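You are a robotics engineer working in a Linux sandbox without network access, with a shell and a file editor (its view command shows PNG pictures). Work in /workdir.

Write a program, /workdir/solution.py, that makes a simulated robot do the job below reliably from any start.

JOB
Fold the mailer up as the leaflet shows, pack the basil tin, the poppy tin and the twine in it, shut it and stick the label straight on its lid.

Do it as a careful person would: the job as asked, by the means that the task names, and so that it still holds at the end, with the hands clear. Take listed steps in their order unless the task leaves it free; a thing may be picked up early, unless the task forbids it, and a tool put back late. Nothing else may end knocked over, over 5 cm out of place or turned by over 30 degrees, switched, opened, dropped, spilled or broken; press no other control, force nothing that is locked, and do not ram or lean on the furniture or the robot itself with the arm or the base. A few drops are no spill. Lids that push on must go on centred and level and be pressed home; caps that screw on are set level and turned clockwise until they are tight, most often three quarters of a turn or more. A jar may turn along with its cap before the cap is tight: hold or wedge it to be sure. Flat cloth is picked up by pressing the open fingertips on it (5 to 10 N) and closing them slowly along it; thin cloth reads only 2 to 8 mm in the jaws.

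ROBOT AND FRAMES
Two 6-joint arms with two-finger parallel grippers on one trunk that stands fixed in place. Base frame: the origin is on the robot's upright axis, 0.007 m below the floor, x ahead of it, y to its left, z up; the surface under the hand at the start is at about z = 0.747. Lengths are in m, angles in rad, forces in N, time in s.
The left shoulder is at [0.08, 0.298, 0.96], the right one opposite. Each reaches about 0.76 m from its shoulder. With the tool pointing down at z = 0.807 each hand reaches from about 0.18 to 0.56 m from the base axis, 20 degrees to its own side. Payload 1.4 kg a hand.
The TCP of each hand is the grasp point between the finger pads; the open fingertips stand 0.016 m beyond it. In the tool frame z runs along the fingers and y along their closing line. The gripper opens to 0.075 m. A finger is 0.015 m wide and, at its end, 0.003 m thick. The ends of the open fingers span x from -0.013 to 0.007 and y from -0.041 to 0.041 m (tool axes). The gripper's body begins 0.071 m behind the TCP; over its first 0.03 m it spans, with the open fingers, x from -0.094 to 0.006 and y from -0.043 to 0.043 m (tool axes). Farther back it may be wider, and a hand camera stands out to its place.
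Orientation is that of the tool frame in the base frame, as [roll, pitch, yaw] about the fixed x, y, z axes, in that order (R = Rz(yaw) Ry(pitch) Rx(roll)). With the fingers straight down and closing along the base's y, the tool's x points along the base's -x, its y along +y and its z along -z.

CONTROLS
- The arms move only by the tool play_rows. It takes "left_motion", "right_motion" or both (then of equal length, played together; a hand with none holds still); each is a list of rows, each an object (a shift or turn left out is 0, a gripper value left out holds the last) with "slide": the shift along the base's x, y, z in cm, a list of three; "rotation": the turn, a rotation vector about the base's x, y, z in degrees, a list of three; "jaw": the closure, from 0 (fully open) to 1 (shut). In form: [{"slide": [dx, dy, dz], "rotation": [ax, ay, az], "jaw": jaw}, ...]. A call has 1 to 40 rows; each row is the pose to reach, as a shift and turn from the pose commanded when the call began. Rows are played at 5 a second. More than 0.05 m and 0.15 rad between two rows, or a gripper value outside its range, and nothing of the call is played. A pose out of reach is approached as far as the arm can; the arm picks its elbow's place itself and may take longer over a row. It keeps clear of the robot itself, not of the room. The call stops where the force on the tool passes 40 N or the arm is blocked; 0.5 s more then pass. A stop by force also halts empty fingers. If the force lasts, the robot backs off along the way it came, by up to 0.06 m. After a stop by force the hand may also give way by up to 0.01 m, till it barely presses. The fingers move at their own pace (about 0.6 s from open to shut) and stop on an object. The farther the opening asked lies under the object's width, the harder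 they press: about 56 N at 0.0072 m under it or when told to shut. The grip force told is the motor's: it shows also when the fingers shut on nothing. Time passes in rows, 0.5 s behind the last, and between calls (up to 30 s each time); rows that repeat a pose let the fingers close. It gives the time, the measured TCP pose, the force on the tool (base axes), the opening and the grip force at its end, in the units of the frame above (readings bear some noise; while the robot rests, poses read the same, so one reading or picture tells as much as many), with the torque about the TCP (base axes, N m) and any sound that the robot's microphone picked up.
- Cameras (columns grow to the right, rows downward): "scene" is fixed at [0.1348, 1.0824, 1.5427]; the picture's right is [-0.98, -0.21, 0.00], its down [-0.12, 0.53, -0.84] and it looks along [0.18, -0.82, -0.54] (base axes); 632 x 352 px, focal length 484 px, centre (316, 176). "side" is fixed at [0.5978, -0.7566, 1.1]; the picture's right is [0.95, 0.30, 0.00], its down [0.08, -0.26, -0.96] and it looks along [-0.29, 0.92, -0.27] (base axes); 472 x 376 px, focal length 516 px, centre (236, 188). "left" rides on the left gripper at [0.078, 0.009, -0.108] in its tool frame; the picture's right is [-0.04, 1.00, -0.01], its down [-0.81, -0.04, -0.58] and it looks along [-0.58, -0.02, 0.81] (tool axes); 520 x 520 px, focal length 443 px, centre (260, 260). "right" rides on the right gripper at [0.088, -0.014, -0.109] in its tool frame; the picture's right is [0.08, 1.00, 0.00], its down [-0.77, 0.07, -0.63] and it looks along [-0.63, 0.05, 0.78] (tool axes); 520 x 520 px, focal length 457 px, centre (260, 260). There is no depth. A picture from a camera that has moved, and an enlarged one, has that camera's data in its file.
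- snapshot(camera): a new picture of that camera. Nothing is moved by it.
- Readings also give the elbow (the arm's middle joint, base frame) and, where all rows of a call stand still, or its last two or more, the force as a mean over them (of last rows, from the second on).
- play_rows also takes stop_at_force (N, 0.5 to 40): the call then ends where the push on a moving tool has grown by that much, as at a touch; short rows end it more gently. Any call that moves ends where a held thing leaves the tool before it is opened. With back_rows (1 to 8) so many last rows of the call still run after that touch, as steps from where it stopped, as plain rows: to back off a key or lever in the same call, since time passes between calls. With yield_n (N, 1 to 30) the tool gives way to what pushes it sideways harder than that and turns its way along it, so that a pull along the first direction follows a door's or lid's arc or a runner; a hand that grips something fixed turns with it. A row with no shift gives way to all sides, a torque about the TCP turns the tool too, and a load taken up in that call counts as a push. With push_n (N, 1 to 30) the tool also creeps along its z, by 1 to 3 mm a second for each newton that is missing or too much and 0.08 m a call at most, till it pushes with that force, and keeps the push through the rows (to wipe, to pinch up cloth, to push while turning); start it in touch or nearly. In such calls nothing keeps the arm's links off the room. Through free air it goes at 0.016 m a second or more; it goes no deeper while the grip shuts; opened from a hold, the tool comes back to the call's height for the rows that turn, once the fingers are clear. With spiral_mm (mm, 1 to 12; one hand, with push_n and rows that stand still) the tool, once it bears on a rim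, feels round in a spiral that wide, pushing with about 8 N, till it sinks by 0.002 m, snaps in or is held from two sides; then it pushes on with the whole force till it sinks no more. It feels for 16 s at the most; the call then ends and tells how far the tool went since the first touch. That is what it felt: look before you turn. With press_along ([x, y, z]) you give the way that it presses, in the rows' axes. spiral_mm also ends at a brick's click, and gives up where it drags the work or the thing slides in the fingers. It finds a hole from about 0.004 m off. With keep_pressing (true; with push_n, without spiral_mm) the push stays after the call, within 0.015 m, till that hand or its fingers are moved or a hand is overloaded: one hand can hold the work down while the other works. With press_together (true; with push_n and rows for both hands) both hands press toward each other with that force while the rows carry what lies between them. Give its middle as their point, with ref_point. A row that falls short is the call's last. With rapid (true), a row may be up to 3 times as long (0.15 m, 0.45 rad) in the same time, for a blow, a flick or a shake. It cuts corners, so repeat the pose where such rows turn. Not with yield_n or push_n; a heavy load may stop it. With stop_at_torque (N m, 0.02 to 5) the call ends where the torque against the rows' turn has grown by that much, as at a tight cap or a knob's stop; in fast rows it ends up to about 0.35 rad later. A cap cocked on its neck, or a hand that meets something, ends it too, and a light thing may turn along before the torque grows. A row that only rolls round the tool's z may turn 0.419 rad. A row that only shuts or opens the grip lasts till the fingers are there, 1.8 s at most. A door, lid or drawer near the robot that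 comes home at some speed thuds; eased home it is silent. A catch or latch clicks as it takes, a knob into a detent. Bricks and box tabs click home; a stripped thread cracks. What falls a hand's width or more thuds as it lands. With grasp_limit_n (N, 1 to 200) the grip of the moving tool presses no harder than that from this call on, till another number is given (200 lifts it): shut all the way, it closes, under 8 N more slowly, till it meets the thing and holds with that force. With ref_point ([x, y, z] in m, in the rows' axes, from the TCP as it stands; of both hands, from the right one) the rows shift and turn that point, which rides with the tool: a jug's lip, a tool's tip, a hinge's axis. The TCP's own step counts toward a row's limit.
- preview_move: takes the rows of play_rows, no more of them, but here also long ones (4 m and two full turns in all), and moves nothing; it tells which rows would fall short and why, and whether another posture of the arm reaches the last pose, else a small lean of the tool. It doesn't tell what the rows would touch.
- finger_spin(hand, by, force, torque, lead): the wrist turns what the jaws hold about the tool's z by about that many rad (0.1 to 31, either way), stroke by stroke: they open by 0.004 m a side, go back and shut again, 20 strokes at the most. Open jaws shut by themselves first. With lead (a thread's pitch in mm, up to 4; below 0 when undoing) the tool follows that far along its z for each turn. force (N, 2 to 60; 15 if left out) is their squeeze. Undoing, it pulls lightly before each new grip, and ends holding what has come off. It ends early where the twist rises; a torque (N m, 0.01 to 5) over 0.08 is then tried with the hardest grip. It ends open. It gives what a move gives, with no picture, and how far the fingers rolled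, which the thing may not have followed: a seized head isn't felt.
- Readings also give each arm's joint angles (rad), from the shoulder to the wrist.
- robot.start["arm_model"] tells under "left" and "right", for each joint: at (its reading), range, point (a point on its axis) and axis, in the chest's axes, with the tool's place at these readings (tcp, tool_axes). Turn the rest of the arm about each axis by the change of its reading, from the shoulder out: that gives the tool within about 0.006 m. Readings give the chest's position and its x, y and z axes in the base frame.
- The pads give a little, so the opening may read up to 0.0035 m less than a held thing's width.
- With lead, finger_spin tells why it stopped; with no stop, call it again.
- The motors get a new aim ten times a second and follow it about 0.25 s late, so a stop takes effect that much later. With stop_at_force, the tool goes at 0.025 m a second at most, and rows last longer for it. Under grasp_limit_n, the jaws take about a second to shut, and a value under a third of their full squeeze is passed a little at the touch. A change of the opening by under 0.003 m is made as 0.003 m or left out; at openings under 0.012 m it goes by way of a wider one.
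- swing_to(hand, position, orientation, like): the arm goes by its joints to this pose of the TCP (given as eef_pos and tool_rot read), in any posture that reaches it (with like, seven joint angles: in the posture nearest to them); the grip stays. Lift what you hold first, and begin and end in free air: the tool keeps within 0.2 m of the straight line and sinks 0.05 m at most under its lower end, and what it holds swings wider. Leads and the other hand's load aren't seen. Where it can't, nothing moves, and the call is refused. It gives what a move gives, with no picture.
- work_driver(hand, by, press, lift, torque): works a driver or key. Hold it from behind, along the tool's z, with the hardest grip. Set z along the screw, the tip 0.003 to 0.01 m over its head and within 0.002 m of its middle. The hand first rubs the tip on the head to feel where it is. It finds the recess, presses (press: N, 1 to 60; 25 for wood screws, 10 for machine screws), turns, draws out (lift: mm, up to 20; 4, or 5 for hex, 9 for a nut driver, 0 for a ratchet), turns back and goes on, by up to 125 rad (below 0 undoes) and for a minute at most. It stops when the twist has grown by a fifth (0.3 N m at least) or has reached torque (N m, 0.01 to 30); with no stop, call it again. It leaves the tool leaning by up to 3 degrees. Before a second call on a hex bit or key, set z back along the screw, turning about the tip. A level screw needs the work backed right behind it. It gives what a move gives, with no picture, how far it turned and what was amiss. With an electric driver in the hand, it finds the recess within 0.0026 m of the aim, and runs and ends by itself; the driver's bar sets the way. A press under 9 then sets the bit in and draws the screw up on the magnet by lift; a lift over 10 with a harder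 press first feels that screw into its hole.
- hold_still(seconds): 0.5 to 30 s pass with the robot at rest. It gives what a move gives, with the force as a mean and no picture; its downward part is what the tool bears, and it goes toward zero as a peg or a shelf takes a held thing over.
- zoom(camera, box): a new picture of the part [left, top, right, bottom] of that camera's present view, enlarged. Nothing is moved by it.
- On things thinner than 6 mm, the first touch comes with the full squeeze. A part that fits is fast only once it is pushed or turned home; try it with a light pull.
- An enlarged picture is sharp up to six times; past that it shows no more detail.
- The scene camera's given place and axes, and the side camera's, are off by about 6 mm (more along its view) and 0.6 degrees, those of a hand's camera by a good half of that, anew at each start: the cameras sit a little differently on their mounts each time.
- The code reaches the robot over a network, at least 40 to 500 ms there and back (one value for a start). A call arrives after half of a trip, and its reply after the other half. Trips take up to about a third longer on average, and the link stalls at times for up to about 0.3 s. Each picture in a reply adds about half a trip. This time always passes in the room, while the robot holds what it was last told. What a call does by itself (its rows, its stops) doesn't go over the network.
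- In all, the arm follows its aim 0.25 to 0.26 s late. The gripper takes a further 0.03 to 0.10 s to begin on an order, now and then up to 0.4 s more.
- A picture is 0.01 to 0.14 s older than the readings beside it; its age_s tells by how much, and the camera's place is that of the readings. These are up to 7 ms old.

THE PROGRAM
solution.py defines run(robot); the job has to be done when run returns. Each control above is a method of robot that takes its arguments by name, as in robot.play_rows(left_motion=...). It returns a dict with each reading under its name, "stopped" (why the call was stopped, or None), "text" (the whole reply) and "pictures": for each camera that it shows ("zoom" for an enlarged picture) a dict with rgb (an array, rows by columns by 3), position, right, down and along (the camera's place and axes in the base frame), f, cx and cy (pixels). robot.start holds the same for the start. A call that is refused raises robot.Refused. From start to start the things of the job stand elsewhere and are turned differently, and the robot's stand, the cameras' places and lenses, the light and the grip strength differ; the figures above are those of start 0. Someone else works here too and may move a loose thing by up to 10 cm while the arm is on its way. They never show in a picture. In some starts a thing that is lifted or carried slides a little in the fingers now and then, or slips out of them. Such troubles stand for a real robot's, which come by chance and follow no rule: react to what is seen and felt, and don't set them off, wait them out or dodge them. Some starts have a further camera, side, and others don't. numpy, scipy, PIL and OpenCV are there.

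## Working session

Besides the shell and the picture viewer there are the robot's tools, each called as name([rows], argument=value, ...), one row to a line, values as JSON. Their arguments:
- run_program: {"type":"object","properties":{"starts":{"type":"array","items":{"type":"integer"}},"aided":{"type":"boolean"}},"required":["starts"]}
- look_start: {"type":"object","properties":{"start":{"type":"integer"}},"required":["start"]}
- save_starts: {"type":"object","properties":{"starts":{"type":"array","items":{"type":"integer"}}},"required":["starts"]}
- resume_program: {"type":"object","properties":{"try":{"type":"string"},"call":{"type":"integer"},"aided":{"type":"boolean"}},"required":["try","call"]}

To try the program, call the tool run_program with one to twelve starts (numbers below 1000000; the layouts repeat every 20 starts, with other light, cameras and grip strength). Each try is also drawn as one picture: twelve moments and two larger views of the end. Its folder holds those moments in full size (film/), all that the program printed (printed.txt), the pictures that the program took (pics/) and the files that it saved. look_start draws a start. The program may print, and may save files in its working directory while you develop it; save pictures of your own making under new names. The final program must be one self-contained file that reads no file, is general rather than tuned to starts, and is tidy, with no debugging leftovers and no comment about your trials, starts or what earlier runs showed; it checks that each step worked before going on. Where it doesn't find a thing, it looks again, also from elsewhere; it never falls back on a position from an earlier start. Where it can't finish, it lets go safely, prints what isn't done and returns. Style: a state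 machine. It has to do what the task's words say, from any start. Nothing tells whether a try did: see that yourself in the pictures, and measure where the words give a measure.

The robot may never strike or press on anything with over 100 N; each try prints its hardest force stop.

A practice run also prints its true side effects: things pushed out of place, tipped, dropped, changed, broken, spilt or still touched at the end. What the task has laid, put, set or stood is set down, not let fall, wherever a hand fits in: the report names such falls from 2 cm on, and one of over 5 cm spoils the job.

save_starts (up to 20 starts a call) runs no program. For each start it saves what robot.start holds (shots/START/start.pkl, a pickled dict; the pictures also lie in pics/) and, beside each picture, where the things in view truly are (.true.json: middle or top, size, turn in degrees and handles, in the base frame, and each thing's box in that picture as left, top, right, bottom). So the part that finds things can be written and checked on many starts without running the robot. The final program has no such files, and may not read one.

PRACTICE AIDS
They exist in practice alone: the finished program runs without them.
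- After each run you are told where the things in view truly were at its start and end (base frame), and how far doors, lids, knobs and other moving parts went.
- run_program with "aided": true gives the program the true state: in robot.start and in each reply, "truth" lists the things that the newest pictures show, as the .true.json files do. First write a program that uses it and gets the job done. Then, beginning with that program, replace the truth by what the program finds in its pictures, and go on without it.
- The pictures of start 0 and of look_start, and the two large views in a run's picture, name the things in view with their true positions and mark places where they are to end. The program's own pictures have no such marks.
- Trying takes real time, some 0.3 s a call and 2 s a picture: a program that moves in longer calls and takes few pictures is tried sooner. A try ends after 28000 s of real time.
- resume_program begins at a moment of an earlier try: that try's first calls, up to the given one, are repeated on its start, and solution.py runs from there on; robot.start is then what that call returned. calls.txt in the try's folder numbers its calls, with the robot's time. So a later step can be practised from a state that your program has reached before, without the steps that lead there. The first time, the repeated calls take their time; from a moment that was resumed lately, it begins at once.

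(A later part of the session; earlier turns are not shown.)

```bash
cd /workdir && cat exp/dev.py; for n in 115 116 119; do echo "=== $n"; cat runs/075_start$n/printed.txt | tail -20; tail -5 runs/075_start$n/calls.txt | cut -c1-200; ls runs/075_start$n/pics | wc -l; done
```

```text
import pickle, os, time, sys, zlib, copy, traceback
np.set_printoptions(precision=1,suppress=True,linewidth=200)
STATE=None; GLANCE='^$'; VIEW=['scene',(0,0,70),400]; STOP=None; AID=('measure','spot_goods','spot_label','check_label'); LOG=[]; steps=None; DRY=False
def say(*a):
    with open('trace.txt','a') as f: print(*a,file=f)
class Spy:
    """development wrapper: counts calls, keeps truth"""
    def __init__(s,robot): s.r=robot; s.start=robot.start; s.Refused=robot.Refused; s.n=0; s.seen={}; s.t=0
    @property
    def truth(s): return list(s.seen.values())
    def __getattr__(s,name):
        def f(**k):
            r=getattr(s.r,name)(**k); s.n+=1; s.t=r.get('time',s.t)
            if name in('zoom','snapshot'):
                s.seen.update({t['name']:t for t in r.get('truth') or []})
                if 'heard' in r['text']: say('  [%d]'%s.n,r['text'])
            else:
                s.seen={}
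                extra=[l for l in r['text'].split('\n') if not l.startswith(('time','stops so','left_','right_','chest','left joints','right joints'))]
                if extra: say('  [%d]'%s.n,extra)
            return r
        return f
def save(job,tag):
    r=job.robot
    pickle.dump(({k:v for k,v in job.__dict__.items() if k not in('robot','mishaps','attempts')},r.n),open(f'state_{r.n}_{tag}.pkl','wb'))
def restore(robot,path):
    d,n=pickle.load(open(path,'rb')); job=Job.__new__(Job); job.__dict__.update(d); job.robot=robot; job.mishaps=Trouble,robot.Refused; robot.n=n; job.attempts=Counter(); return job
for _c in (Arm,Chain,Picture,Good):
    _c.__module__='__main__'; setattr(sys.modules['__main__'],_c.__name__,_c)
def peek(job,cam,P,w):
    if cam not in job.robot.start['pictures'] and not STATE: cam='scene'
    if not hasattr(job,'_pk'): job._pk={}
    if cam in('left','right'):
        a=getattr(job,cam); p=job._pk[cam]=job._pk.get(cam) or job.look(a); p.pose=a.tip@a.mount@nudge(a.errors[a.MOUNT])
    if cam not in job._pk: job._pk[cam]=Picture(job.robot.snapshot(camera=cam)['pictures'][cam])
    p=job._pk[cam]; P=apply(job.mailer,P); u=p.project(P); h=w*p.f/np.linalg.norm(P-p.pose[:3,3])/2
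    job.robot.zoom(camera=cam,box=[int(v) for v in (*np.clip(u-h,0,p.size-10),*np.clip(u+h,10,p.size))])
TN={'front wall':'front','back wall':'back','lid':'lid','tuck flap':'flap'}
for _s in('left','right'): TN.update({_s+' front ear':_s+' front ear',_s+' back ear':_s+' back ear',_s+' outer wall':_s+' outer',_s+' wall top':_s+' top',_s+' inner wall':_s+' inner',_s+' lid wing':_s+' wing'})
CEN={'floor':(0,0,0),'front':(-81.3,0,0),'back':(81.7,0,0),'lid':(161.5,0,0)}
for _n,_s in(('left',1),('right',-1)):
    for _k,_v in{'front ear':(-80.2,123.5),'back ear':(80.1,123.5),'inner':(0,192.2),'outer':(0,131),'top':(0,161.9),'wing':(162.2,112.1)}.items(): CEN[f'{_n} {_k}']=(_v[0],_s*_v[1],0)
def true_state(T):
    folds={TN[t['name'][7:]]:t['now'] for t in T if t['name'][7:] in TN}; C={TN[t['name'][7:]]:t['centre'] for t in T if t['name'][7:] in TN}
    m=[t for t in T if t['name']=='mailer']
    for t in T if m else []:
        n=TN.get(t['name'][7:],''); wall=n.split()[1] if n.endswith('ear') else None
        if wall and wall not in folds and not m[0]['tilt']:
            a=rot(Z,-m[0]['yaw']-90)@t['axis']*(1 if n[0]=='l' else -1); folds[wall]=np.degrees(np.arctan2(a[2]*(1 if wall=='back' else -1),a[0]))
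    if not m: return None,folds
    C['floor']=m[0]['centre']; P=panel_poses(folds)
    def known(n): return n=='floor' or (n in folds and known(PANELS[n][0]))
    N=[n for n in C if known(n) and n in CEN]
    A=np.array([apply(P[n],CEN[n]) for n in N]); B=1000*np.array([C[n] for n in N]); yaw=np.radians(m[0]['yaw']+90)
    if len(N)>2:
        a=(A-A.mean(0))[:,:2]@[1,1j]; b=(B-B.mean(0))[:,:2]@[1,1j]; yaw=np.clip(np.angle((b*a.conj()).sum()),yaw-.009,yaw+.009)
    R=rotvec(yaw*Z); return pose(B.mean(0)-R@A.mean(0),R),folds

def abbr(k): return ''.join(w[0] for w in k.split()).upper()+('l' if k=='flap' else 'loor' if k=='floor' else '')
def log(job,kind,pictures,**k):
    def light(p): p=copy.copy(p); p.rgb=cv2.imencode('.png',p.rgb)[1]; return p
    def arm(a): a=copy.copy(a); a.sights=a.fingers=[]; return a
    with open('log.pkl','ab') as f: pickle.dump(dict(kind=kind,n=job.robot.n,step=job.step_name,pictures=[light(p) for p in pictures],arms=[arm(a) for a in job.arms],mailer=job.mailer,folds=dict(job.folds),goods=dict(job.goods),feeder=job.feeder,tie=getattr(job,'tie',None),truth=job.robot.truth,**k),f)
def tell(job,tag):
    M,f=true_state(job.robot.truth)
    d=np.eye(4) if M is None else inv(job.mailer)@job.tie@M; shown=job.__dict__.setdefault('shown',{}); ch={k:v for k,v in f.items() if abs(v-shown.get(k,0))>1.5}; shown.update(ch)
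    tilt=[t['tilt'] for t in job.robot.truth if t['name']=='mailer']
    say(' ',tag,'[%d]'%job.robot.n,'d',d[:3,3].round().astype(int),'%.1f'%yaw_of(d),'tilt%s'%tilt if tilt!=[0] else '',' '.join(abbr(k)+'=%.0f'%v for k,v in ch.items()))
    return M,f
def trace(job,tag,cond=True):
    if cond: say('   ',tag)
def glance(job,tag):
    if re.search(GLANCE,job.step_name+' '+tag): peek(job,*VIEW); tell(job,tag)
class Halt(BaseException): pass
def checkpoint(job,step,attempt):
    job.step_name=step.name; save(job,step.name); say(f'{step.name} #{attempt} call {job.robot.n} t {job.robot.t:.0f}'); SEQ.append(step.name)
    if step.name==STOP or attempt>=TRIES.get(step.name,9): raise Halt
SEQ=[]; TRIES={}
DBG=[]
def fitted(job,pictures,m,ff,share,loose):
    log(job,'measure',pictures,measured=dict(job.measured),fixed=set(job.fixed),loose=loose,fit=(m,ff,share)); M,f=true_state(job.robot.truth)
    d=inv(job.mailer)@m; ch=' '.join(abbr(k)+'=%.0f'%v for k,v in ff.items() if abs(v-job.measured[k])>6)
    s='  fit [%d] %.2f moved %.0f %.0f %.1f %s'%(job.robot.n,share,*d[:2,3],yaw_of(d),ch)
    if M is not None:
        d=inv(job.tie@M)@m; s+=' | err %.1f %.1f %.1f '%(*d[:2,3],yaw_of(d))+' '.join(f'{abbr(k)}={ff[k]:.0f}/{v:.0f}' for k,v in f.items() if abs(ff[k]-v)>(3 if k in('front','back') else 6))
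    say(s)
_gi,_li=Job.goods_in,Job.label_in
def goods_in(job,p):
    log(job,'goods',[p]); F=_gi(job,p)
    T={t['name']:apply(job.tie,1000*vec(*t['centre'])) for t in job.robot.truth if t['name'] in GOODS}
    say('  goods [%d]'%job.robot.n,*[n[0]+str(g.top[:2].astype(int))+('err'+str((g.top-T[n])[:2].round().astype(int)) if n in T else '') for n,g in F.items()]); return F
def true_label(job):
    return next((job.tie@pose(1000*np.array(t['centre']),rot(Z,t['yaw']+90)) for t in job.robot.truth if t['name']=='label'),None)
def held(job,p,L,kind='held',**k):
    log(job,kind,[p],**k); T=true_label(job)
    say(' ',kind,'[%d]'%job.robot.n,None if L is None else '%s %.1f'%(L[:3,3].round(),yaw_of(L))+('' if T is None else ' err %s %.1f'%((L-T)[:3,3],yaw_of(L)-yaw_of(T))),'%.2f'%DBG[-1][1])
def label_in(job,p,guess=None):
    L=_li(job,p,guess); held(job,p,L,'label',guess=guess); return L
Job.fitted,Job.goods_in,Job.label_in,Job.held=fitted,goods_in,label_in,held
_print=print
def print(*a,**k):
    _print(*a,**k)
    if not k and a and str(a[0]).startswith(('Trouble','Not done','The ')): say('!!',*a)
def finale(job):
    job.clear_view(); peek(job,'scene',(0,0,40),320); M,f=tell(job,'end'); L=true_label(job)
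    if M is not None and L is not None: L=inv(job.tie@M)@L; print('label at',L[:3,3],'%.1f'%yaw_of(L))
_find=Job.find_mailer
def find_mailer(job):
    _find(job); job.z0=job.mailer[2,3]
    if job.robot.truth: job.tie=job.mailer@inv(true_state(job.robot.truth)[0])
Job.find_mailer,Job.trace,Job.glance,Job.checkpoint=find_mailer,trace,glance,checkpoint
def run(robot):
    global STATE
    if robot.start.get('time',9)<1: STATE=None
    if isinstance(STATE,dict): STATE=STATE[min(STATE,key=lambda t:abs(t-robot.start['time']))]
    job=restore(Spy(robot),STATE) if STATE else Job(Spy(robot))
    try: steps(job) if steps else job.run(Step[job.step_name] if STATE else Step.FIND) or finale(job)
    except Halt: pass
    except Exception: print(traceback.format_exc()[-600:]); say(traceback.format_exc())
    print(' '.join(f'{k}{v if v>1 else ""}' for k,v in Counter(SEQ).items()))
=== 115
Trouble in packing the basil tin: not to be seen: basil tin
568 1183.1 s play_rows
569 1184.4 s hold_still
570 1184.5 s snapshot
571 1184.6 s snapshot
572 1190.3 s play_rows
222
=== 116
Trouble in making room beside the blank: the twine can't be moved aside (15)
Trouble in making room beside the blank: the twine can't be moved aside (15)
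Trouble in making room beside the blank: the twine can't be moved aside (15)
714 1511.2 s play_rows
715 1512.5 s hold_still
716 1512.5 s snapshot
717 1512.6 s snapshot
718 1517.0 s play_rows
292
=== 119
Trouble in packing the basil tin: a move ended early: stopped in row 40 (left hand): the held thing left the tool; the commanded pose is now the measured one
Trouble in packing the basil tin: not to be seen: basil tin
Trouble in packing the basil tin: not to be seen: basil tin
Trouble in packing the basil tin: not to be seen: basil tin
662 1398.0 s snapshot
663 1403.5 s play_rows
664 1406.7 s play_rows
665 1407.9 s hold_still
666 1408.0 s snapshot
280
```

```bash
cd /workdir && for n in 100 101 102 106 108 109 110 114 115 116 117 119; do echo "$n calls $(wc -l < runs/075_start$n/calls.txt) pics $(ls runs/075_start$n/pics/*.png | wc -l) $(tail -1 runs/075_start$n/calls.txt | cut -c1-100) $(stat -c %y runs/075_start$n/trace.txt | cut -c12-19) $(du -sh runs/075_start$n | cut -f1)"; done; df -h /workdir | tail -1
```

```text
100 calls 1088 pics 72 1088 1286.6 s zoom 11:47:40 60M
101 calls 864 pics 172 864 1851.4 s zoom 12:15:59 162M
102 calls 878 pics 159 878 1887.0 s zoom 12:18:47 152M
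106 calls 481 pics 103 481 1134.4 s snapshot 11:58:50 91M
108 calls 695 pics 128 695 1557.7 s zoom 12:08:06 122M
109 calls 748 pics 151 748 1560.0 s snapshot 12:10:30 144M
110 calls 801 pics 152 801 1700.7 s zoom 12:12:56 146M
114 calls 827 pics 157 827 1722.0 s zoom 12:18:36 161M
115 calls 572 pics 111 572 1190.3 s play_rows 11:57:36 107M
116 calls 718 pics 146 718 1517.0 s play_rows 12:07:12 137M
117 calls 544 pics 108 544 1172.3 s snapshot 11:59:57 95M
119 calls 666 pics 140 666 1408.0 s snapshot 12:02:47 134M
/dev/vda        252G  6.2G   76G   8% /
```

```bash
cd /workdir && for n in 115 116 119; do echo "=== $n"; tail -32 runs/075_start$n/trace.txt | cut -c1-220; ls -la runs/075_start$n/log.pkl; done; ls -la runs/075_start10[12]/log.pkl
```

```text
=== 115
  fit [462] 0.77 moved -0 -7 -0.3 LO=90 LT=79 LI=99 | err 2.9 0.4 0.6 
  [467] ['heard: click, click']
  fit [473] 0.91 moved 5 -3 1.8  | err 1.5 -0.3 0.3 LT=82/89 LI=98/91
RIGHT_SIDE #0 call 473 t 943
    lid gap 2.5
  fit [483] 0.86 moved 3 -0 0.0  | err 1.7 -0.4 0.3 LT=82/89 LI=98/91
    right outer 40:1.2/-3 65:0.8/-2 92:0.5/-2
    right top 60:2.6/-0
    right top 90:2.5/-2
    right inner 35:2.9/2 70:3.1/5
  [497] ['heard: click, click']
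    drawn 9.2 [ 3. -1.  2.]
  fit [504] 0.94 moved 3 3 0.0  | err 2.2 -2.0 -0.2 LT=82/89 LI=98/91
  fit [510] 0.92 moved 1 1 0.7  | err 2.4 -0.9 0.0 LT=82/89 LI=98/91
BASIL #0 call 510 t 1030
  goods [514] b[564 462]err[3 2] t[452 458]err[3 2]
  goods [517] b[565 462]err[4 2]
    basil tin tilt 43 heading -30 gap 42.0 of 42.2 short [-1.  0. -1.]
    basil tin down, short [ 2. -0. -0.]
  goods [535]
  goods [539] t[452 459]err[3 3]
  goods [542]
  goods [545]
  goods [548] t[452 457]err[3 1]
  goods [551]
  goods [554]
  goods [557] p[344 486]err[-1 -3]
  goods [560] t[453 457]err[4 1]
  goods [563]
!! Trouble in packing the basil tin: not to be seen: basil tin
  fit [571] 0.92 moved -1 -3 0.7  | err 2.5 -0.7 0.1 LT=82/89 LI=98/91
BASIL #1 call 571 t 1184
-rw-r--r-- 1 agent agent 24938929 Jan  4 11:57 runs/075_start115/log.pkl
=== 116
  fit [589] 0.93 moved 2 -1 -0.4  | err -0.3 -0.7 -0.0 
BASIL #0 call 589 t 1216
  goods [593] b[516 517]err[-1  1] p[422 546]err[2 0]
  goods [596] b[510 514]err[-7 -2]
    basil tin tilt 43 heading 30 gap 44.2 of 43.6 short [0. 0. 1.]
    basil tin down, short [ 2. -1. -0.]
  goods [616] b[390  56]err[0 1]
  fit [621] 0.87 moved -1 -4 1.5  | err 0.1 -1.0 -0.0 
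POPPY #0 call 621 t 1292
  goods [625] p[419 547]err[-1  1]
  goods [628] p[413 548]err[-7  2]
    poppy tin tilt 43 heading 0 gap 44.2 of 43.6 short [-1.  1. -0.]
    poppy tin down, short [-0.  3. -2.]
  goods [648] p[389 144]err[0 1] b[389  57]err[-1  2]
  fit [653] 0.92 moved -0 0 -0.1  | err -0.1 -0.8 -0.2 
TWINE #0 call 653 t 1365
  goods [657] t[348 488]err[0 2]
  goods [660] t[350 487]err[2 1]
    twine tilt 27 heading 0 gap 34.7 of 40.0 short [-1. -1.  0.]
    twine down, short [ 2. -2. -2.]
  goods [680] p[389 144]err[0 1] b[389  57]err[-1  2]
  goods [683] b[389  56]err[-1  1] p[389 144]err[0 1]
  goods [686] p[389 143]err[0 0]
  goods [689]
  goods [692]
  goods [695]
  goods [698] b[392  56]err[2 1] p[393 143]err[4 0] t[359 101]err[2 1]
  goods [702] p[389 142]err[ 0 -1] b[390  55]err[0 0] t[357  99]err[ 0 -1]
  fit [707] 0.92 moved -0 0 0.1  | err -0.4 -0.3 -0.1 
WING #0 call 707 t 1488
    lid gap 2.6
  fit [717] 0.95 moved -2 -2 -0.1  | err -0.2 -0.8 -0.1 
-rw-r--r-- 1 agent agent 37686732 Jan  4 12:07 runs/075_start116/log.pkl
=== 119
  goods [570]
  goods [573]
  goods [576] p[520 342]err[-2  5]
  goods [579] t[486 428]err[0 3]
  goods [582]
!! Trouble in packing the basil tin: not to be seen: basil tin
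  fit [590] 0.91 moved -0 -0 0.0  | err 0.3 0.6 -0.2 
BASIL #2 call 590 t 1222
  goods [594] p[519 340]err[-3  3] t[486 429]err[0 4]
  goods [597] p[520 341]err[-2  4]
  goods [600] p[521 339]err[-1  2] t[486 428]err[0 3]
  goods [603] p[520 341]err[-2  4] t[486 429]err[0 4]
  goods [606]
  goods [609]
  goods [612] p[520 343]err[-2  6]
  goods [615] t[486 427]err[0 2]
  goods [618]
!! Trouble in packing the basil tin: not to be seen: basil tin
  fit [626] 0.92 moved 0 -0 -0.1  | err 0.3 0.3 -0.2 
BASIL #3 call 626 t 1310
  goods [630] p[519 339]err[-3  2] t[486 428]err[0 3]
  goods [633] p[520 341]err[-2  4]
  goods [636] p[521 339]err[-1  2] t[486 427]err[0 2]
  goods [639] p[520 340]err[-2  3] t[487 428]err[1 3]
  goods [642]
  goods [645]
  goods [648] p[520 343]err[-2  6]
  goods [651] t[486 427]err[0 2]
  goods [654]
!! Trouble in packing the basil tin: not to be seen: basil tin
  fit [662] 0.92 moved 0 -0 -0.0  | err 0.6 0.3 -0.2 
BASIL #4 call 662 t 1398
-rw-r--r-- 1 agent agent 33050089 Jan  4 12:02 runs/075_start119/log.pkl
-rw-r--r-- 1 agent agent 44053069 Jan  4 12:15 runs/075_start101/log.pkl
-rw-r--r-- 1 agent agent 38463183 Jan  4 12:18 runs/075_start102/log.pkl
```

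```bash
cd /workdir && cat src/cd_things.py; for n in 100 101 102 106 108 109 110 114 115 116 117 119; do echo "$n goods $(grep -c 'goods \[' runs/075_start$n/trace.txt) fits $(grep -c 'fit \[' runs/075_start$n/trace.txt) states $(du -c runs/075_start$n/state* | tail -1)"; done; ls runs/075_start115/film; free -g
```

```text
# ------------------------------------------- the goods and the label in view

LABEL_OUTLINE = [(-42.5, -30), (42.5, -30), (42.5, 30), (-42.5, 30)]
FEEDER_OUTLINE = [(-14, -56), (96, -56), (96, 56), (-14, 56)]


class TopView:
    """A picture redrawn as a level over the table looks from straight above."""

    def __init__(self, picture, arms, height, cell):
        self.points = np.dstack(np.meshgrid(np.arange(120, 820, cell), np.arange(-680, 720, cell), height, indexing="ij"))
        pixels = picture.project(self.points)
        self.free = picture.holds(pixels) & (sample(arm_mask(picture, arms), pixels) == 0)
        self.shades = np.log(sample(picture.smooth(0.7), pixels) + 8)


def offsets(reach, cell=1.0):
    """The places of a square kernel's cells about its middle."""
    return np.dstack(np.meshgrid(*[np.arange(-reach, reach + 0.1, cell)] * 2, 0.0, indexing="ij"))


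def weigh(image, kernel):
    return cv2.filter2D(image.astype(np.float32), -1, kernel.astype(np.float32), borderType=cv2.BORDER_CONSTANT)


def peaks(scores, least):
    """The cells that score best in their neighbourhoods, the best first."""
    cells = np.argwhere((scores > least) & (scores == cv2.dilate(scores, np.ones((25, 25), np.uint8))))
    return sorted(map(tuple, cells), key=lambda cell: -scores[cell])[:30]


def circles(image, cell, radii):
    """An image's values along circles about a cell."""
    angles = np.radians(np.arange(0, 360, 7.5))
    return sample(image.astype(np.float32), cell[::-1] + np.multiply.outer(radii, np.c_[np.cos(angles), np.sin(angles)]))


def find_tins(view):
    """Middles of the tins' tops: pale discs with green leaves, in a purple rim for basil and an orange one for poppy."""
    slope = np.dstack(np.gradient(cv2.GaussianBlur(view.shades[..., 1], (0, 0), 0.8)))
    slope *= view.free[..., None] / (np.linalg.norm(slope, axis=2, keepdims=True) + 0.02)
    around, radii, scores, found = offsets(27), np.arange(17, 24.1, 0.7), [], {}
    for radius in radii:
        ring = np.exp(-(np.linalg.norm(around, axis=2) - radius) ** 2)
        scores.append(sum(weigh(slope[..., k], -ring * around[..., k] / radius / ring.sum()) for k in (0, 1)))
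    for cell in peaks(np.max(scores, 0), 0.42):
        radius = radii[np.argmax([score[cell] for score in scores])]
        inside, seen = circles(view.shades, cell, np.arange(3, 16)), circles(view.free, cell, [radius])[0] > 0.5
        pale, edge = np.median(circles(view.shades, cell, [radius - 2.5, radius + 1.3])[:, seen], axis=1)
        leaves = np.mean((inside - pale) @ (-1, 1, 0) > 0.22)
        if 0.06 < leaves < 0.45 and (edge - pale) @ (1, -1, 0) > 0.08:
            found.setdefault("basil tin" if (edge - pale) @ (-1, 0, 1) > -0.2 else "poppy tin", (view.points[cell], radius + 2.7))
        DBG.append(('tin', np.max(scores, 0)[cell], radius, leaves, (edge - pale) @ (1, -1, 0), (edge - pale) @ (-1, 0, 1), view.points[cell]))
    return found


def find_twine(view):
    """Middle of the twine's top: a plain brownish disc with a small dark hole."""
    distances = np.linalg.norm(offsets(13), axis=2)
    window, shade = (distances < 13) / np.sum(distances < 13), view.shades[..., 0] - 4.5
    hole = np.clip((distances - 3.6) / 1.2, -1, 1)
    hole -= np.sum(window * hole)
    spread = np.sqrt(np.abs(weigh(shade ** 2, window) - weigh(shade, window) ** 2) + 0.05 ** 2)
    scores = weigh(shade, window * hole / np.sqrt(np.sum(window * hole ** 2))) / spread
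    for cell in peaks(scores * (weigh(view.free, window) > 0.9), 0.6):
        red, green, blue = np.median(circles(view.shades, cell, [8, 11, 14]), axis=(0, 1))
        DBG.append(('tw', scores[cell], red - green, red - blue, view.points[cell]))
        if scores[cell] > 0.78 and red > green and red > blue + 0.2:
            return {"twine": (view.points[cell], 20.0)}
    return {}


def find_label(view):
    """Rough pose of the white label on its dark feeder, or None."""
    best, shade = (0.7, None), view.shades[..., 0] * view.free
    for yaw in range(-44, 45, 4):
        local = offsets(114, 3) @ rot(Z, yaw)
        label = within(LABEL_OUTLINE, local)
        dark = within(FEEDER_OUTLINE, local) & ~label
        parts = [part / part.sum() for part in (label, dark & (local[..., 1] > 30), dark & (local[..., 1] < -30), dark & (local[..., 0] > 43))]
        shares = np.array([weigh(view.free, part) for part in parts])
        light, *darks = np.array([weigh(shade, part) for part in parts]) / shares.clip(0.1)
        green = weigh(view.shades[..., 1] * view.free - shade, parts[3])
        scores = (light - np.mean(darks, 0) - np.ptp(darks, 0) / 2) * (shares[0] > 0.7) * (shares.min(0) > 0.3) * (green < 0.18)
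        cell = np.unravel_index(scores.argmax(), scores.shape)
        if scores[cell] > best[0]:
            best = scores[cell], pose(view.points[cell], rot(Z, yaw))
    DBG.append(('lab', best[0]))
    return best[1]


def fit_label(picture, arms, guess, spread):
    """The label's pose that fits its edges, near a guess and within about this spread of it; or None."""
    points, outward = rim(LABEL_OUTLINE, 3)
    shade, free, x = np.log(picture.smooth(0.9)[..., 2] + 30), 1 - arm_mask(picture, arms), np.zeros(6)
    scale = picture.f / np.linalg.norm((guess - picture.pose)[:3, 3])
    for reach in np.ceil(scale * vec(12, 8, 4, 2) + 2):
        pixels, along = (picture.project(apply(guess @ nudge(x), points + way)) for way in (0, np.cross(Z, outward)))
        across, steps = unit((along - pixels)[:, ::-1] * (-1, 1)), np.arange(-reach, reach + 1)
        probes = pixels[:, None] + steps[:, None] * across[:, None]
        profile = sample(shade, probes)
        drop = -np.gradient(profile, axis=1) * sample(free, probes)
        lasting = -np.gradient(np.maximum.accumulate(profile[:, ::-1], axis=1)[:, ::-1], axis=1)
        best = np.argmax(np.minimum(drop, 0.2 * drop + lasting), axis=1)
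        found = pixels + across * (peak_offsets(drop, best) - reach)[:, None]
        keep = (drop[np.arange(len(best)), best] > 0.025) & picture.holds(found, 4)

        def misfit(v):
            return np.sum((picture.project(apply(guess @ nudge(v), points)) - found) * across, 1)[keep] / (reach / 4)

        x, _ = gauss_newton(misfit, x, spread, 4, 0.7)
    DBG.append(('fit', np.sum(np.abs(misfit(x)) < 1) / len(points), x))
    return guess @ nudge(x) if np.sum(np.abs(misfit(x)) < 1) > 0.5 * len(points) else None


100 goods 6 fits 11 states 25164	total
101 goods 20 fits 49 states 58256	total
102 goods 21 fits 44 states 61740	total
106 goods 6 fits 25 states 33612	total
108 goods 17 fits 31 states 49756	total
109 goods 15 fits 41 states 55208	total
110 goods 18 fits 41 states 52412	total
114 goods 16 fits 45 states 58260	total
115 goods 20 fits 24 states 40128	total
116 goods 25 fits 39 states 47648	total
117 goods 7 fits 28 states 35464	total
119 goods 36 fits 29 states 51668	total
00_0s.png
01_30s.png
02_83s.png
03_126s.png
04_179s.png
05_258s.png
06_405s.png
07_560s.png
08_703s.png
09_828s.png
10_1024s.png
11_1190s.png
               total        used        free      shared  buff/cache   available
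Mem:               3           0           3           0           0           3
Swap:              0           0           0
```

```bash
cd /workdir && cat src/c_vision.py src/cc_shape.py
```

```text
# ------------------------------------------------------------------ vision

class Picture:
    def __init__(self, data, card_green=0.3):
        self.card_green = card_green
        self.rgb = np.asarray(data["rgb"], np.uint8)
        axes = Rotation.from_matrix(np.array([data["right"], data["down"], data["along"]]).T).as_matrix()
        self.told = pose(1000 * np.asarray(data["position"]), axes)
        self.pose = self.told
        self.f, self.centre = data["f"], vec(data["cx"], data["cy"]) - 0.5
        self.size = vec(*self.rgb.shape[1::-1])

    def project(self, points, camera=None):
        local = apply(inv(self.pose if camera is None else camera), points)
        return self.centre + self.f * local[..., :2] / np.maximum(local[..., 2:], 5.0)

    def rays(self, pixels):
        flat = (np.asarray(pixels, float) - self.centre) / self.f
        return np.concatenate([flat, np.ones_like(flat[..., :1])], -1) @ self.pose[:3, :3].T

    def on_level(self, pixels, height):
        rays = self.rays(pixels)
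        return self.pose[:3, 3] + rays * (height - self.pose[2, 3]) / np.minimum(rays[..., 2:], -1e-3)

    def holds(self, pixels, border=2):
        return np.all((pixels > border) & (pixels < self.size - 1 - border), axis=-1)

    def hidden(self, points, balls, margin=8):
        """Which of the points lie behind any of the balls."""
        rays, middles = points - self.pose[:3, 3], balls[0] - self.pose[:3, 3]
        along = unit(rays) @ middles.T
        nearest = np.clip(along, 0, np.linalg.norm(rays, axis=1, keepdims=True))
        return np.any(np.sum(middles ** 2, 1) + nearest * (nearest - 2 * along) < (balls[1] + margin) ** 2, axis=1)

    def smooth(self, sigma):
        return cv2.GaussianBlur(self.rgb.astype(np.float32), (0, 0), sigma)


def sample(image, pixels):
    """Interpolated values of an image on a two-dimensional array of pixels."""
    pixels = np.clip(pixels, -1e4, 1e4).astype(np.float32)
    return cv2.remap(image, pixels[..., 0], pixels[..., 1], cv2.INTER_LINEAR, borderMode=cv2.BORDER_REPLICATE)


def greenness(rgb):
    return np.log((rgb[..., 1] + 8) / (rgb[..., 0] + 8))


def card_mask(picture):
    green = greenness(picture.smooth(1.2)) > picture.card_green - 0.19
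    return cv2.morphologyEx(green.astype(np.uint8), cv2.MORPH_OPEN, np.ones((3, 3), np.uint8))


def peak_offsets(scores, index):
    """Sub-sample place of the given peak in each row."""
    index = np.clip(index, 1, scores.shape[1] - 2)
    a, b, c = (scores[np.arange(len(index)), index + k] for k in (-1, 0, 1))
    return index + np.clip(0.5 * (a - c) / np.minimum(a - 2 * b + c, -1e-6), -1, 1)


def card_outline(picture):
    """Pixels where card borders on the lighter table, with the outward normals."""
    mask = card_mask(picture)
    contours = [c[:, 0].astype(float) for c in cv2.findContours(mask, cv2.RETR_EXTERNAL, cv2.CHAIN_APPROX_NONE)[0]
                if cv2.contourArea(c) > 150]
    if not contours:
        return np.zeros((0, 2)), np.zeros((0, 2))
    along = np.concatenate([np.roll(c, -4, 0) - np.roll(c, 4, 0) for c in contours])[::3]
    pixels = np.concatenate(contours)[::3]
    normals = unit(along[:, ::-1] * (-1, 1) + 1e-9)
    steps = np.arange(-4, 10.1, 0.5)
    red = sample(picture.smooth(0.7)[..., 0], pixels[:, None] + steps[:, None] * normals[:, None])
    rise = np.gradient(red, axis=1)
    best = rise[:, :-5].argmax(1)
    found = pixels + normals * (steps[0] + 0.5 * peak_offsets(rise, best))[:, None]
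    lighter = red[np.arange(len(best)), best + 5] > 1.3 * red[:, :3].mean(1) + 10
    keep = lighter & picture.holds(pixels, 5) & picture.holds(found, 4)
    return found[keep], normals[keep]


FINE_RIMS = panel_rims(1.0)
BLANK_RIM = [column[FINE_RIMS[3]] for column in FINE_RIMS[:2]]


def match_blank(picture, outline, camera, reach):
    """Pairs outline pixels with points of the flat blank; the camera's pose is in the mailer frame."""
    pixels, normals = outline
    points, outward = BLANK_RIM
    facing = np.sum((camera[:3, 3] - points) * outward, 1) > 0
    points = points + np.where(facing, -CARD / 2, CARD / 2)[:, None] * Z
    at = picture.project(points, camera)
    along = picture.project(points + np.cross(Z, outward), camera) - at
    across = unit(along[:, ::-1] * (-1, 1) + 1e-9)
    gap, index = cKDTree(np.c_[at, 1.5 * reach * across]).query(np.c_[pixels, 1.5 * reach * normals])
    keep = gap < reach
    return points[index[keep]], pixels[keep], across[index[keep]]


def gauss_newton(misfit, x, spread, rounds, soft=1.0):
    """Robust least squares with a prior of the given spread about zero. Gives the values and their covariance."""
    x = np.array(x, float)
    for _ in range(rounds):
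        r = misfit(x)
        J = np.array([(misfit(x + 1e-3 * step) - r) / 1e-3 for step in np.diag(spread)]).T
        weighted = J.T / (1 + (r / soft) ** 2)
        information = weighted @ J + np.eye(len(x))
        x -= spread * np.linalg.solve(information, weighted @ r + x / spread)
    return x, np.linalg.inv(information) * np.outer(spread, spread)


def sight_blank(picture, guess, shift=15.0, turn=0.06):
    """The camera's pose in the mailer frame and the matches that bear it out, from a picture of the flat blank."""
    outline = card_outline(picture)
    if len(outline[0]) < 30:
        return None
    x, spread = np.zeros(6), np.repeat([shift, turn], 3)
    for reach in (90, 70, 50, 35, 25, 15, 10, 6, 4):
        points, pixels, normals = match_blank(picture, outline, guess @ nudge(x), reach)
        if len(points) < 30:
            return None
        x, covariance = gauss_newton(
            lambda v: np.sum((picture.project(points, guess @ nudge(v)) - pixels) * normals, 1) / (reach / 4),
            x, spread, 2, 0.7)
    return guess @ nudge(x), covariance, (points, pixels, normals), len(points) / len(outline[0])


def card_green_at(picture, mailer):
    """How green this camera shows the card, from where the flat blank is expected."""
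    grid = np.stack(np.meshgrid(np.arange(-100, 260, 6.0), np.arange(-210, 210, 6.0), 0.0), -1).reshape(-1, 3)
    pixels = picture.project(apply(mailer, grid[on_blank(grid)]))
    pixels = pixels[picture.holds(pixels)]
    return np.percentile(sample(greenness(picture.smooth(1.5)), pixels[None]), 75) if len(pixels) else 0.3


def find_blank(picture, height):
    """Rough pose of the flat blank on the table, and how well it matches (0 to 1)."""
    cell = 5.0
    ys, xs = np.meshgrid(np.arange(-800, 800, cell), np.arange(-150, 1100, cell))
    pixels = picture.project(np.stack([xs, ys, np.full_like(xs, height)], -1))
    green = sample(greenness(picture.smooth(1.0)), pixels)
    v, u = np.meshgrid(*[np.arange(-290, 291, cell)] * 2)
    best = (-1.0, None)
    for yaw in range(-48, 49, 3):
        shape = on_blank(np.stack([u, v, 0 * u], -1) @ rot(Z, yaw))
        around = cv2.dilate(shape.astype(np.uint8), np.ones((11, 11), np.uint8)).astype(bool)
        kernel = (shape / shape.sum() - (around & ~shape) / (around & ~shape).sum()).astype(np.float32)
        _, score, _, (column, row) = cv2.minMaxLoc(cv2.matchTemplate(green, kernel, cv2.TM_CCORR))
        if score > best[0]:
            best = (score, pose((xs[row, 0] + 290, ys[0, column] + 290, height), rot(Z, yaw)))
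    return best[1], best[0]


def finger_edges(picture, mount, gap):
    """Points on the fingers' outer edges and ends (tip frame), the pixels where they show, and the normals there."""
    points, outward = [], []
    for s in (1, -1):
        for z in np.r_[-3:-26:-2, -31:-56:-3]:
            points.append((6.5, s * (gap / 2 + np.interp(-z, (0, 27.3, 69), (1.6, 6.45, 23.7))), z))
            outward.append((0, s, 0.18 if z > -27 else 0.41))
        points += [(6.5, s * (gap / 2 + 0.6), 0)] * 3
        outward += [(0, 0, 1)] * 3
    points, outward = np.array(points), np.array(outward)
    at = picture.project(points, mount)
    along = picture.project(points + np.cross(X, outward), mount) - at
    normals = unit(along[:, ::-1] * (-1, 1))
    green = picture.smooth(0.8)[..., 1]
    shifts = np.stack(np.meshgrid(*[np.arange(-28, 29.0)] * 2), -1).reshape(-1, 1, 2)
    for finger in np.split(np.arange(len(at)), 2 if gap > 10 else 1):
        rise = np.log(sample(green, at[finger] + shifts + 2 * normals[finger]) + 8) - np.log(
            sample(green, at[finger] + shifts - 2 * normals[finger]) + 8)
        at[finger] += shifts[np.tanh(rise / 0.4).sum(1).argmax()]
    steps = np.arange(-4, 4.1, 0.5)
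    rise = np.gradient(sample(green, at[:, None] + steps[:, None] * normals[:, None]), axis=1)
    found = at + normals * (steps[0] + 0.5 * peak_offsets(rise, rise.argmax(1)))[:, None]
    keep = (rise.max(1) > 2) & picture.holds(found, 6)
    return points[keep], found[keep], normals[keep]


# ------------------------------------------------ the folded mailer in view

OUTLINES = [np.c_[panel[3], np.zeros(len(panel[3]))] for panel in PANELS.values()]
RIM_POINTS, RIM_NORMALS, RIM_PANELS, RIM_CUT = panel_rims(5.0)
BLANK_CORNER = vec(-112, -222)
PANEL_MAP = sum((number + 1) * within(panel[3], np.indices((380, 445)).transpose(1, 2, 0) + BLANK_CORNER + 0.43)
                for number, panel in enumerate(PANELS.values())) - 1


def panel_frames(mailer, folds):
    return mailer @ np.array(list(panel_poses(folds).values()))


def carry(frames, points, weight=1):
    """Each point, or with no weight each direction, by its own frame."""
    return np.einsum("nij,nj->ni", frames[:, :3, :3], points) + weight * frames[:, :3, 3]


def fill(mask, pixels):
    cv2.fillPoly(mask, [np.round(8 * np.clip(pixels, -4000, 4000)).astype(np.int32)], 1, shift=3)


def disc(radius):
    return cv2.getStructuringElement(cv2.MORPH_ELLIPSE, (2 * radius + 1,) * 2)


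def arm_mask(picture, arms):
    """Where the arms may show in a picture."""
    mask = np.zeros(picture.rgb.shape[:2], np.uint8)
    for arm in arms:
        middles, radii = arm.balls(arm.q, arm.gap, laden=False)
        pixels, depths = picture.project(middles), apply(inv(picture.pose), middles)[:, 2]
        across = apply(inv(arm.tip), middles)[:, 1]
        for finger in (radii == 0) & (depths > 20) & (across > 0), (radii == 0) & (depths > 20) & (across < 0):
            if finger.sum() > 2:
                fill(mask, cv2.convexHull(pixels[finger].astype(np.float32))[:, 0])
        for k in np.flatnonzero((radii > 0) & (depths > radii + 15) & picture.holds(pixels, -300)):
            cv2.circle(mask, pixels[k].astype(int).tolist(), int(1.15 * picture.f * radii[k] / depths[k]), 1, -1)
    return cv2.dilate(mask, disc(6))


class CardView:
    """What a picture shows of the card: its green faces, and its brown cut edges as thin lines across them."""

    def __init__(self, picture, arms):
        self.picture, self.eye, self.free = picture, picture.pose[:3, 3], 1 - arm_mask(picture, arms).astype(np.float32)
        rgb = picture.smooth(0.9)
        green = (greenness(rgb) - picture.card_green + 0.19).astype(np.float32)
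        green = np.maximum(green, 0.4 - rgb[..., 0] / 25)
        self.green = np.clip(green, -0.25, 0.4)
        self.faces = np.clip(green / 0.1, -self.free, 1)
        lines = cv2.morphologyEx(self.green, cv2.MORPH_BLACKHAT, disc(5))
        self.lines = (np.clip(cv2.GaussianBlur(lines, (0, 0), 1.2) / 0.2, 0, 1) - 0.3) * self.free

    def near_faces(self, frames):
        """For each panel, the way from its middle plane to the face that the camera sees."""
        return CARD / 2 * np.sign(np.sum((self.eye - frames[:, :3, 3]) * frames[:, :3, 2], 1, keepdims=True)) * Z

    def silhouette(self, frames):
        mask = np.zeros(self.green.shape, np.uint8)
        for frame, outline, face in zip(frames, OUTLINES, self.near_faces(frames)):
            fill(mask, self.picture.project(apply(frame, outline + face)))
        return mask

    def in_sight(self, frames, points):
        local = (np.vstack([self.eye, points]) - frames[:, None, :3, 3]) @ frames[:, :3, :3]
        eye, local = local[:, :1], local[:, 1:]
        panel, index = np.nonzero(local[..., 2] * np.sign(eye[..., 2]) < -1)
        a, b = eye[panel, 0], local[panel, index]
        cells = (a + (b - a) * a[:, 2:] / (a - b)[:, 2:])[:, :2] - BLANK_CORNER
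        behind = PANEL_MAP[tuple(np.clip(cells, 0, vec(*PANEL_MAP.shape) - 1).astype(int).T)] == panel
        return np.bincount(index[behind], minlength=len(points)) == 0

    def rims(self, frames, points):
        """The rims' pixels, their outward normals and lengths there, how wide their cut faces show, and which are in view."""
        own, normals = frames[RIM_PANELS], RIM_NORMALS
        places = carry(own, points)
        pixels = self.picture.project(places)
        along, out, thick = (self.picture.project(places + carry(own, way, 0)) - pixels
                             for way in (np.cross(Z, normals), normals, CARD * Z + 0 * normals))
        across = unit(along[:, ::-1] * (-1, 1) + 1e-9)
        across *= np.where(np.sum(across * out, 1, keepdims=True) < 0, -1, 1)
        facing = RIM_CUT & (np.sum((self.eye - places) * carry(own, normals, 0), 1) > 0)
        seen = self.picture.holds(pixels, 4) & self.in_sight(frames, places)
        return pixels, across, 5 * np.linalg.norm(along, axis=1), facing * np.abs(np.sum(thick * across, 1)), seen

    def score(self, frames):
        """How many pixels bear a shape out, less those that speak against it."""
        pixels, _, lengths, widths, seen = self.rims(frames, RIM_POINTS)
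        lines = np.sum(sample(self.lines, pixels[None])[0] * lengths * np.minimum(widths, 3) * seen)
        return self.faces.sum(where=self.silhouette(frames).view(bool)) + 2 * lines

    def matches(self, frames, reach):
        """Rim points at which the green should end, with the pixels where it does; and how many were looked for."""
        points = RIM_POINTS + self.near_faces(frames)[RIM_PANELS]
        pixels, across, lengths, widths, seen = self.rims(frames, points)
        outermost = sample(self.silhouette(frames), (pixels + 4 * across)[None])[0] == 0
        wanted = seen & (outermost | (widths > 2)) & (sample(self.free, pixels[None])[0] == 1) & (lengths > 2)
        steps = np.arange(-reach, reach + 1.0)
        probes = pixels[:, None] + steps[:, None] * across[:, None]
        drop = -np.gradient(sample(self.green, probes), axis=1) * sample(self.free, probes)
        best = np.argmax(np.sqrt(drop.clip(0)) * (1 - 0.6 * (steps / reach) ** 2), axis=1)
        found = pixels + across * (peak_offsets(drop, best) - reach)[:, None]
        keep = wanted & (drop[np.arange(len(best)), best] > 0.035)
        return RIM_PANELS[keep], points[keep], found[keep], across[keep] * np.where(RIM_CUT[keep], 1, 0.5)[:, None], wanted.sum()


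def refine_shape(views, mailer, folds, leeway, reaches):
    """Fits the mailer's place and folds to the edges near where they are expected; each camera may be a little off."""
    def shape(v):
        return mailer @ pose((*v[:2], 0), rot(Z, v[2])), dict(zip(folds, np.add(list(folds.values()), v[3:20])))

    def misfit(v):
        frames = panel_frames(*shape(v))
        return np.concatenate([
            np.sum((view.picture.project(carry(frames[panels], points) + shift) - found) * across, 1)
            for view, (panels, points, found, across, _), shift in zip(views, matches, v[20:].reshape(-1, 3))]) / (1.5 + reach / 3)

    spread = np.r_[30, 30, 10, [leeway[name] for name in folds], [1.2] * 3 * len(views)]
    x = 0 * spread
    for reach in reaches:
        frames = panel_frames(*shape(x))
        matches = [view.matches(pose(shift) @ frames, reach) for view, shift in zip(views, x[20:].reshape(-1, 3))]
        x, _ = gauss_newton(misfit, x, spread, 2, 0.6)
    shifts = [pose(shift) for shift in x[20:].reshape(-1, 3)]
    return *shape(x), shifts, np.sum(np.abs(misfit(x)) < 0.8) / max(60, sum(match[-1] for match in matches))


def fit_shape(views, mailer, guesses, loose, fixed):
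    """The place and folds that agree best with the views, and the share of the edges that were found."""
    def score(mailer, folds):
        frames = panel_frames(mailer, folds)
        return sum(view.score(shift @ frames) for view, shift in zip(views, shifts))

    def placed(mailer, folds):
        for step in 16, 8, 4:
            moves = [pose(s * step * way) for s, way in product((1, -1), (X, Y))] + [pose(R=rot(Z, s * step / 2.5)) for s in (1, -1)]
            for _ in range(15):
                before, mailer = mailer, max([mailer] + [mailer @ move for move in moves], key=lambda T: score(T, folds))
                if mailer is before:
                    break
        return mailer, folds

    shifts = [np.eye(4)] * len(views)
    leeway = {name: 0.05 if name in ("floor", *fixed) else 8 if name in loose else 2.5 for name in PANELS}
    mailer, folds = max((placed(mailer, guess) for guess in guesses), key=lambda shape: score(*shape))
    for reaches in (12, 6), (8, 5):
        for name in loose:
            angles = (0, folds["back"]) if name == "floor" else range(-48 if "ear" in name else 0, 141 if name == "flap" else 115, 4)
            best = max([folds[name], *angles], key=lambda a: score(mailer, {**folds, name: a}) - min(200, 5 * abs(a - folds[name])))
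            folds = {**folds, name: best}
        mailer, folds, shifts, share = refine_shape(views, mailer, folds, leeway, reaches)
    return mailer, folds, share
```

```bash
cd /workdir && grep -n "FRONT #0" -A14 runs/075_start100/trace.txt | cut -c1-420
```

```text
35:FRONT #0 call 213 t 400
36-    dragged [array([-15.,   2.,  -4.]), array([-13.,  -2.,  -6.])]
37-  fit [223] 0.99 moved -10 4 2.2  | err 0.1 -1.2 0.1 
38-  [225] ["right hand out of reach, approached as far as the arm can: row 10 (row 10: the arm would meet the robot's body; short by 0.019 m and 0.017 rad)"]
39-  [228] ["right hand out of reach, approached as far as the arm can: row 1 (row 1: the arm would meet the robot's body; short by 0.018 m and 0.035 rad)"]
40-  [231] ["right hand out of reach, approached as far as the arm can: row 1 (row 1: the arm would meet the robot's body; short by 0.028 m and 0.017 rad)"]
41-  [234] ["right hand out of reach, approached as far as the arm can: row 1 (row 1: the arm would meet the robot's body; short by 0.038 m and 0.017 rad)"]
42-!! Trouble in raising the front wall: a move ended early: out of reach
43-  fit [245] 1.00 moved 0 -0 -0.0  | err 0.3 -1.3 0.0 
44-FRONT #1 call 245 t 464
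45-  [247] ["right hand out of reach, approached as far as the arm can: row 9 (row 9: the arm would meet the robot's body; short by 0.02 m and 0.017 rad)"]
46-  [250] ["right hand out of reach, approached as far as the arm can: row 1 (row 1: the arm would meet the robot's body; short by 0.023 m and 0.035 rad)"]
47-  [253] ["right hand out of reach, approached as far as the arm can: row 1 (row 1: the arm would meet the robot's body; short by 0.029 m and 0.017 rad)"]
48-  [256] ["right hand out of reach, approached as far as the arm can: row 1 (row 1: the arm would meet the robot's body; short by 0.04 m and 0.017 rad)"]
49-!! Trouble in raising the front wall: a move ended early: out of reach
```

```bash
cd /workdir && cat tools/stations.py | head -70; cat tools/logs.py; cat mk
```

```text
# explore stations kinematically: python3 tools/stat.py STEPS x,y,yaw ...
__name__='x'
exec(open('/workdir/tools/dry.py').read())
class S(DryJob):
    def survey(s): pass
    def play(s,aims,**k):
        s.heard+='click'*any(a.push[2]<-19 or a.gap_aim==40 for a in aims)
        for step in zip(*aims.values()):
            for arm,(q,gap) in zip(aims,step): arm.q=q; arm.gap_aim=gap; arm.gap=max(gap,s.width); arm.slack=0*q
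            if s.mailer is None: continue
            for arm in aims:
                p,r=arm.balls(arm.q,arm.gap); w=s.W.setdefault(SEQ[-1]+arm.side[0],[99,0,99])
                w[0]=min(w[0],(box_distance(p,(-200,-440,0),(156,440,843))-r).min()); w[1]=max(w[1],(p[:,0]+1.15*r-.56*(p[:,2]-s.table)).max()); w[2]=min(w[2],(p[:,2]-r)[r>30].min()-s.table)
def one(steps,x,y,yaw):
    j=S(Fake(3)); j.width=0; j.W={}; SEQ[:]=['-']; j.find_mailer(); j.mailer=pose((x,y,j.mailer[2,3]),rot(Z,yaw)); j.stations=dict.fromkeys(('walls','left','right'),j.mailer); DEV.clear(); j.W={}
    for a in j.arms: j.travel(a,j.rest(a))
    pre={'L':{},'F':{'back':30},'B':{'back':30,'front':88},'e':{'back':72,'front':88},'E':{'back':72,'front':88}}
    for c in steps:
        SEQ.append(c); j.folds.update(pre.get(c,{'back':72,'front':88,**{n:76 for n in PANELS if 'ear' in n}}))
        if c in 'WPH': j.folds.update({f'{s} {p}':v for s in('left','right') for p,v in LATCHED.items()},back=90)
        try:
            {'L':lambda:(j.lift_back(0),j.lift_back(1)),'F':lambda:j.raise_front(0),'B':lambda:j.raise_back(0),'E':lambda:j.fold_ears(j.left),'e':lambda:j.fold_ears(j.right),'S':lambda:j.close_side(j.left),'s':lambda:j.close_side(j.right),'W':lambda:j.bend_right_wing(0),'P':lambda:j.bend_flap(0),'H':lambda:j.shut_lid(0)}[c]()
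        except Trouble as e: print('  ',c,e); j.let_go()
    print(f'{x},{y},{yaw}:',*[k+''.join([f' ~{DEV[k]:.0f}'*int(DEV.get(k,0)>4),f' st{w[0]:.0f}'*int(w[0]<25),f' ah{w[1]:.0f}'*int(w[1]>555),f' z{w[2]:.0f}'*int(w[2]<25)])+' |' for k,w in j.W.items() if DEV.get(k,0)>4 or w[0]<25 or w[1]>555 or w[2]<25])
for a in sys.argv[2:]: one(sys.argv[1],*map(int,a.split(',')))
exec(open('/workdir/tools/load.py').read()); exec(open('/workdir/exp/dev.py').read())
def logs(r,kind=None):
    f=open(f'/workdir/runs/{r}/log.pkl','rb')
    while 1:
        try: e=pickle.load(f)
        except EOFError: return
        if kind in(None,e['kind']):
            for p in e['pictures']: p.rgb=cv2.imdecode(p.rgb,1)
            e['run']=r; yield e
def sheet(images,cols,w,path='/workdir/v/a.png',tags=None):
    ims=[cv2.resize(i,(w,int(i.shape[0]*w/i.shape[1])),interpolation=cv2.INTER_AREA) for i in images]; h=max(i.shape[0] for i in ims)
    out=np.zeros((-(-len(ims)//cols)*h,cols*w,3),np.uint8)
    for k,i in enumerate(ims):
        i=np.ascontiguousarray(i if i.ndim==3 else np.dstack([i]*3))
        if tags: cv2.putText(i,str(tags[k]),(2,12),0,.4,(255,255,0))
        out[k//cols*h:k//cols*h+i.shape[0],k%cols*w:k%cols*w+w]=i
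    cv2.imwrite(path,out[...,::-1])
#!/bin/bash
cd /workdir; cat src/*.py exp/dev.py > solution.py; echo "$*" >> solution.py; [ -n "$E" ] && cat exp/$E.py >> solution.py; python3 -m py_compile solution.py; date
```

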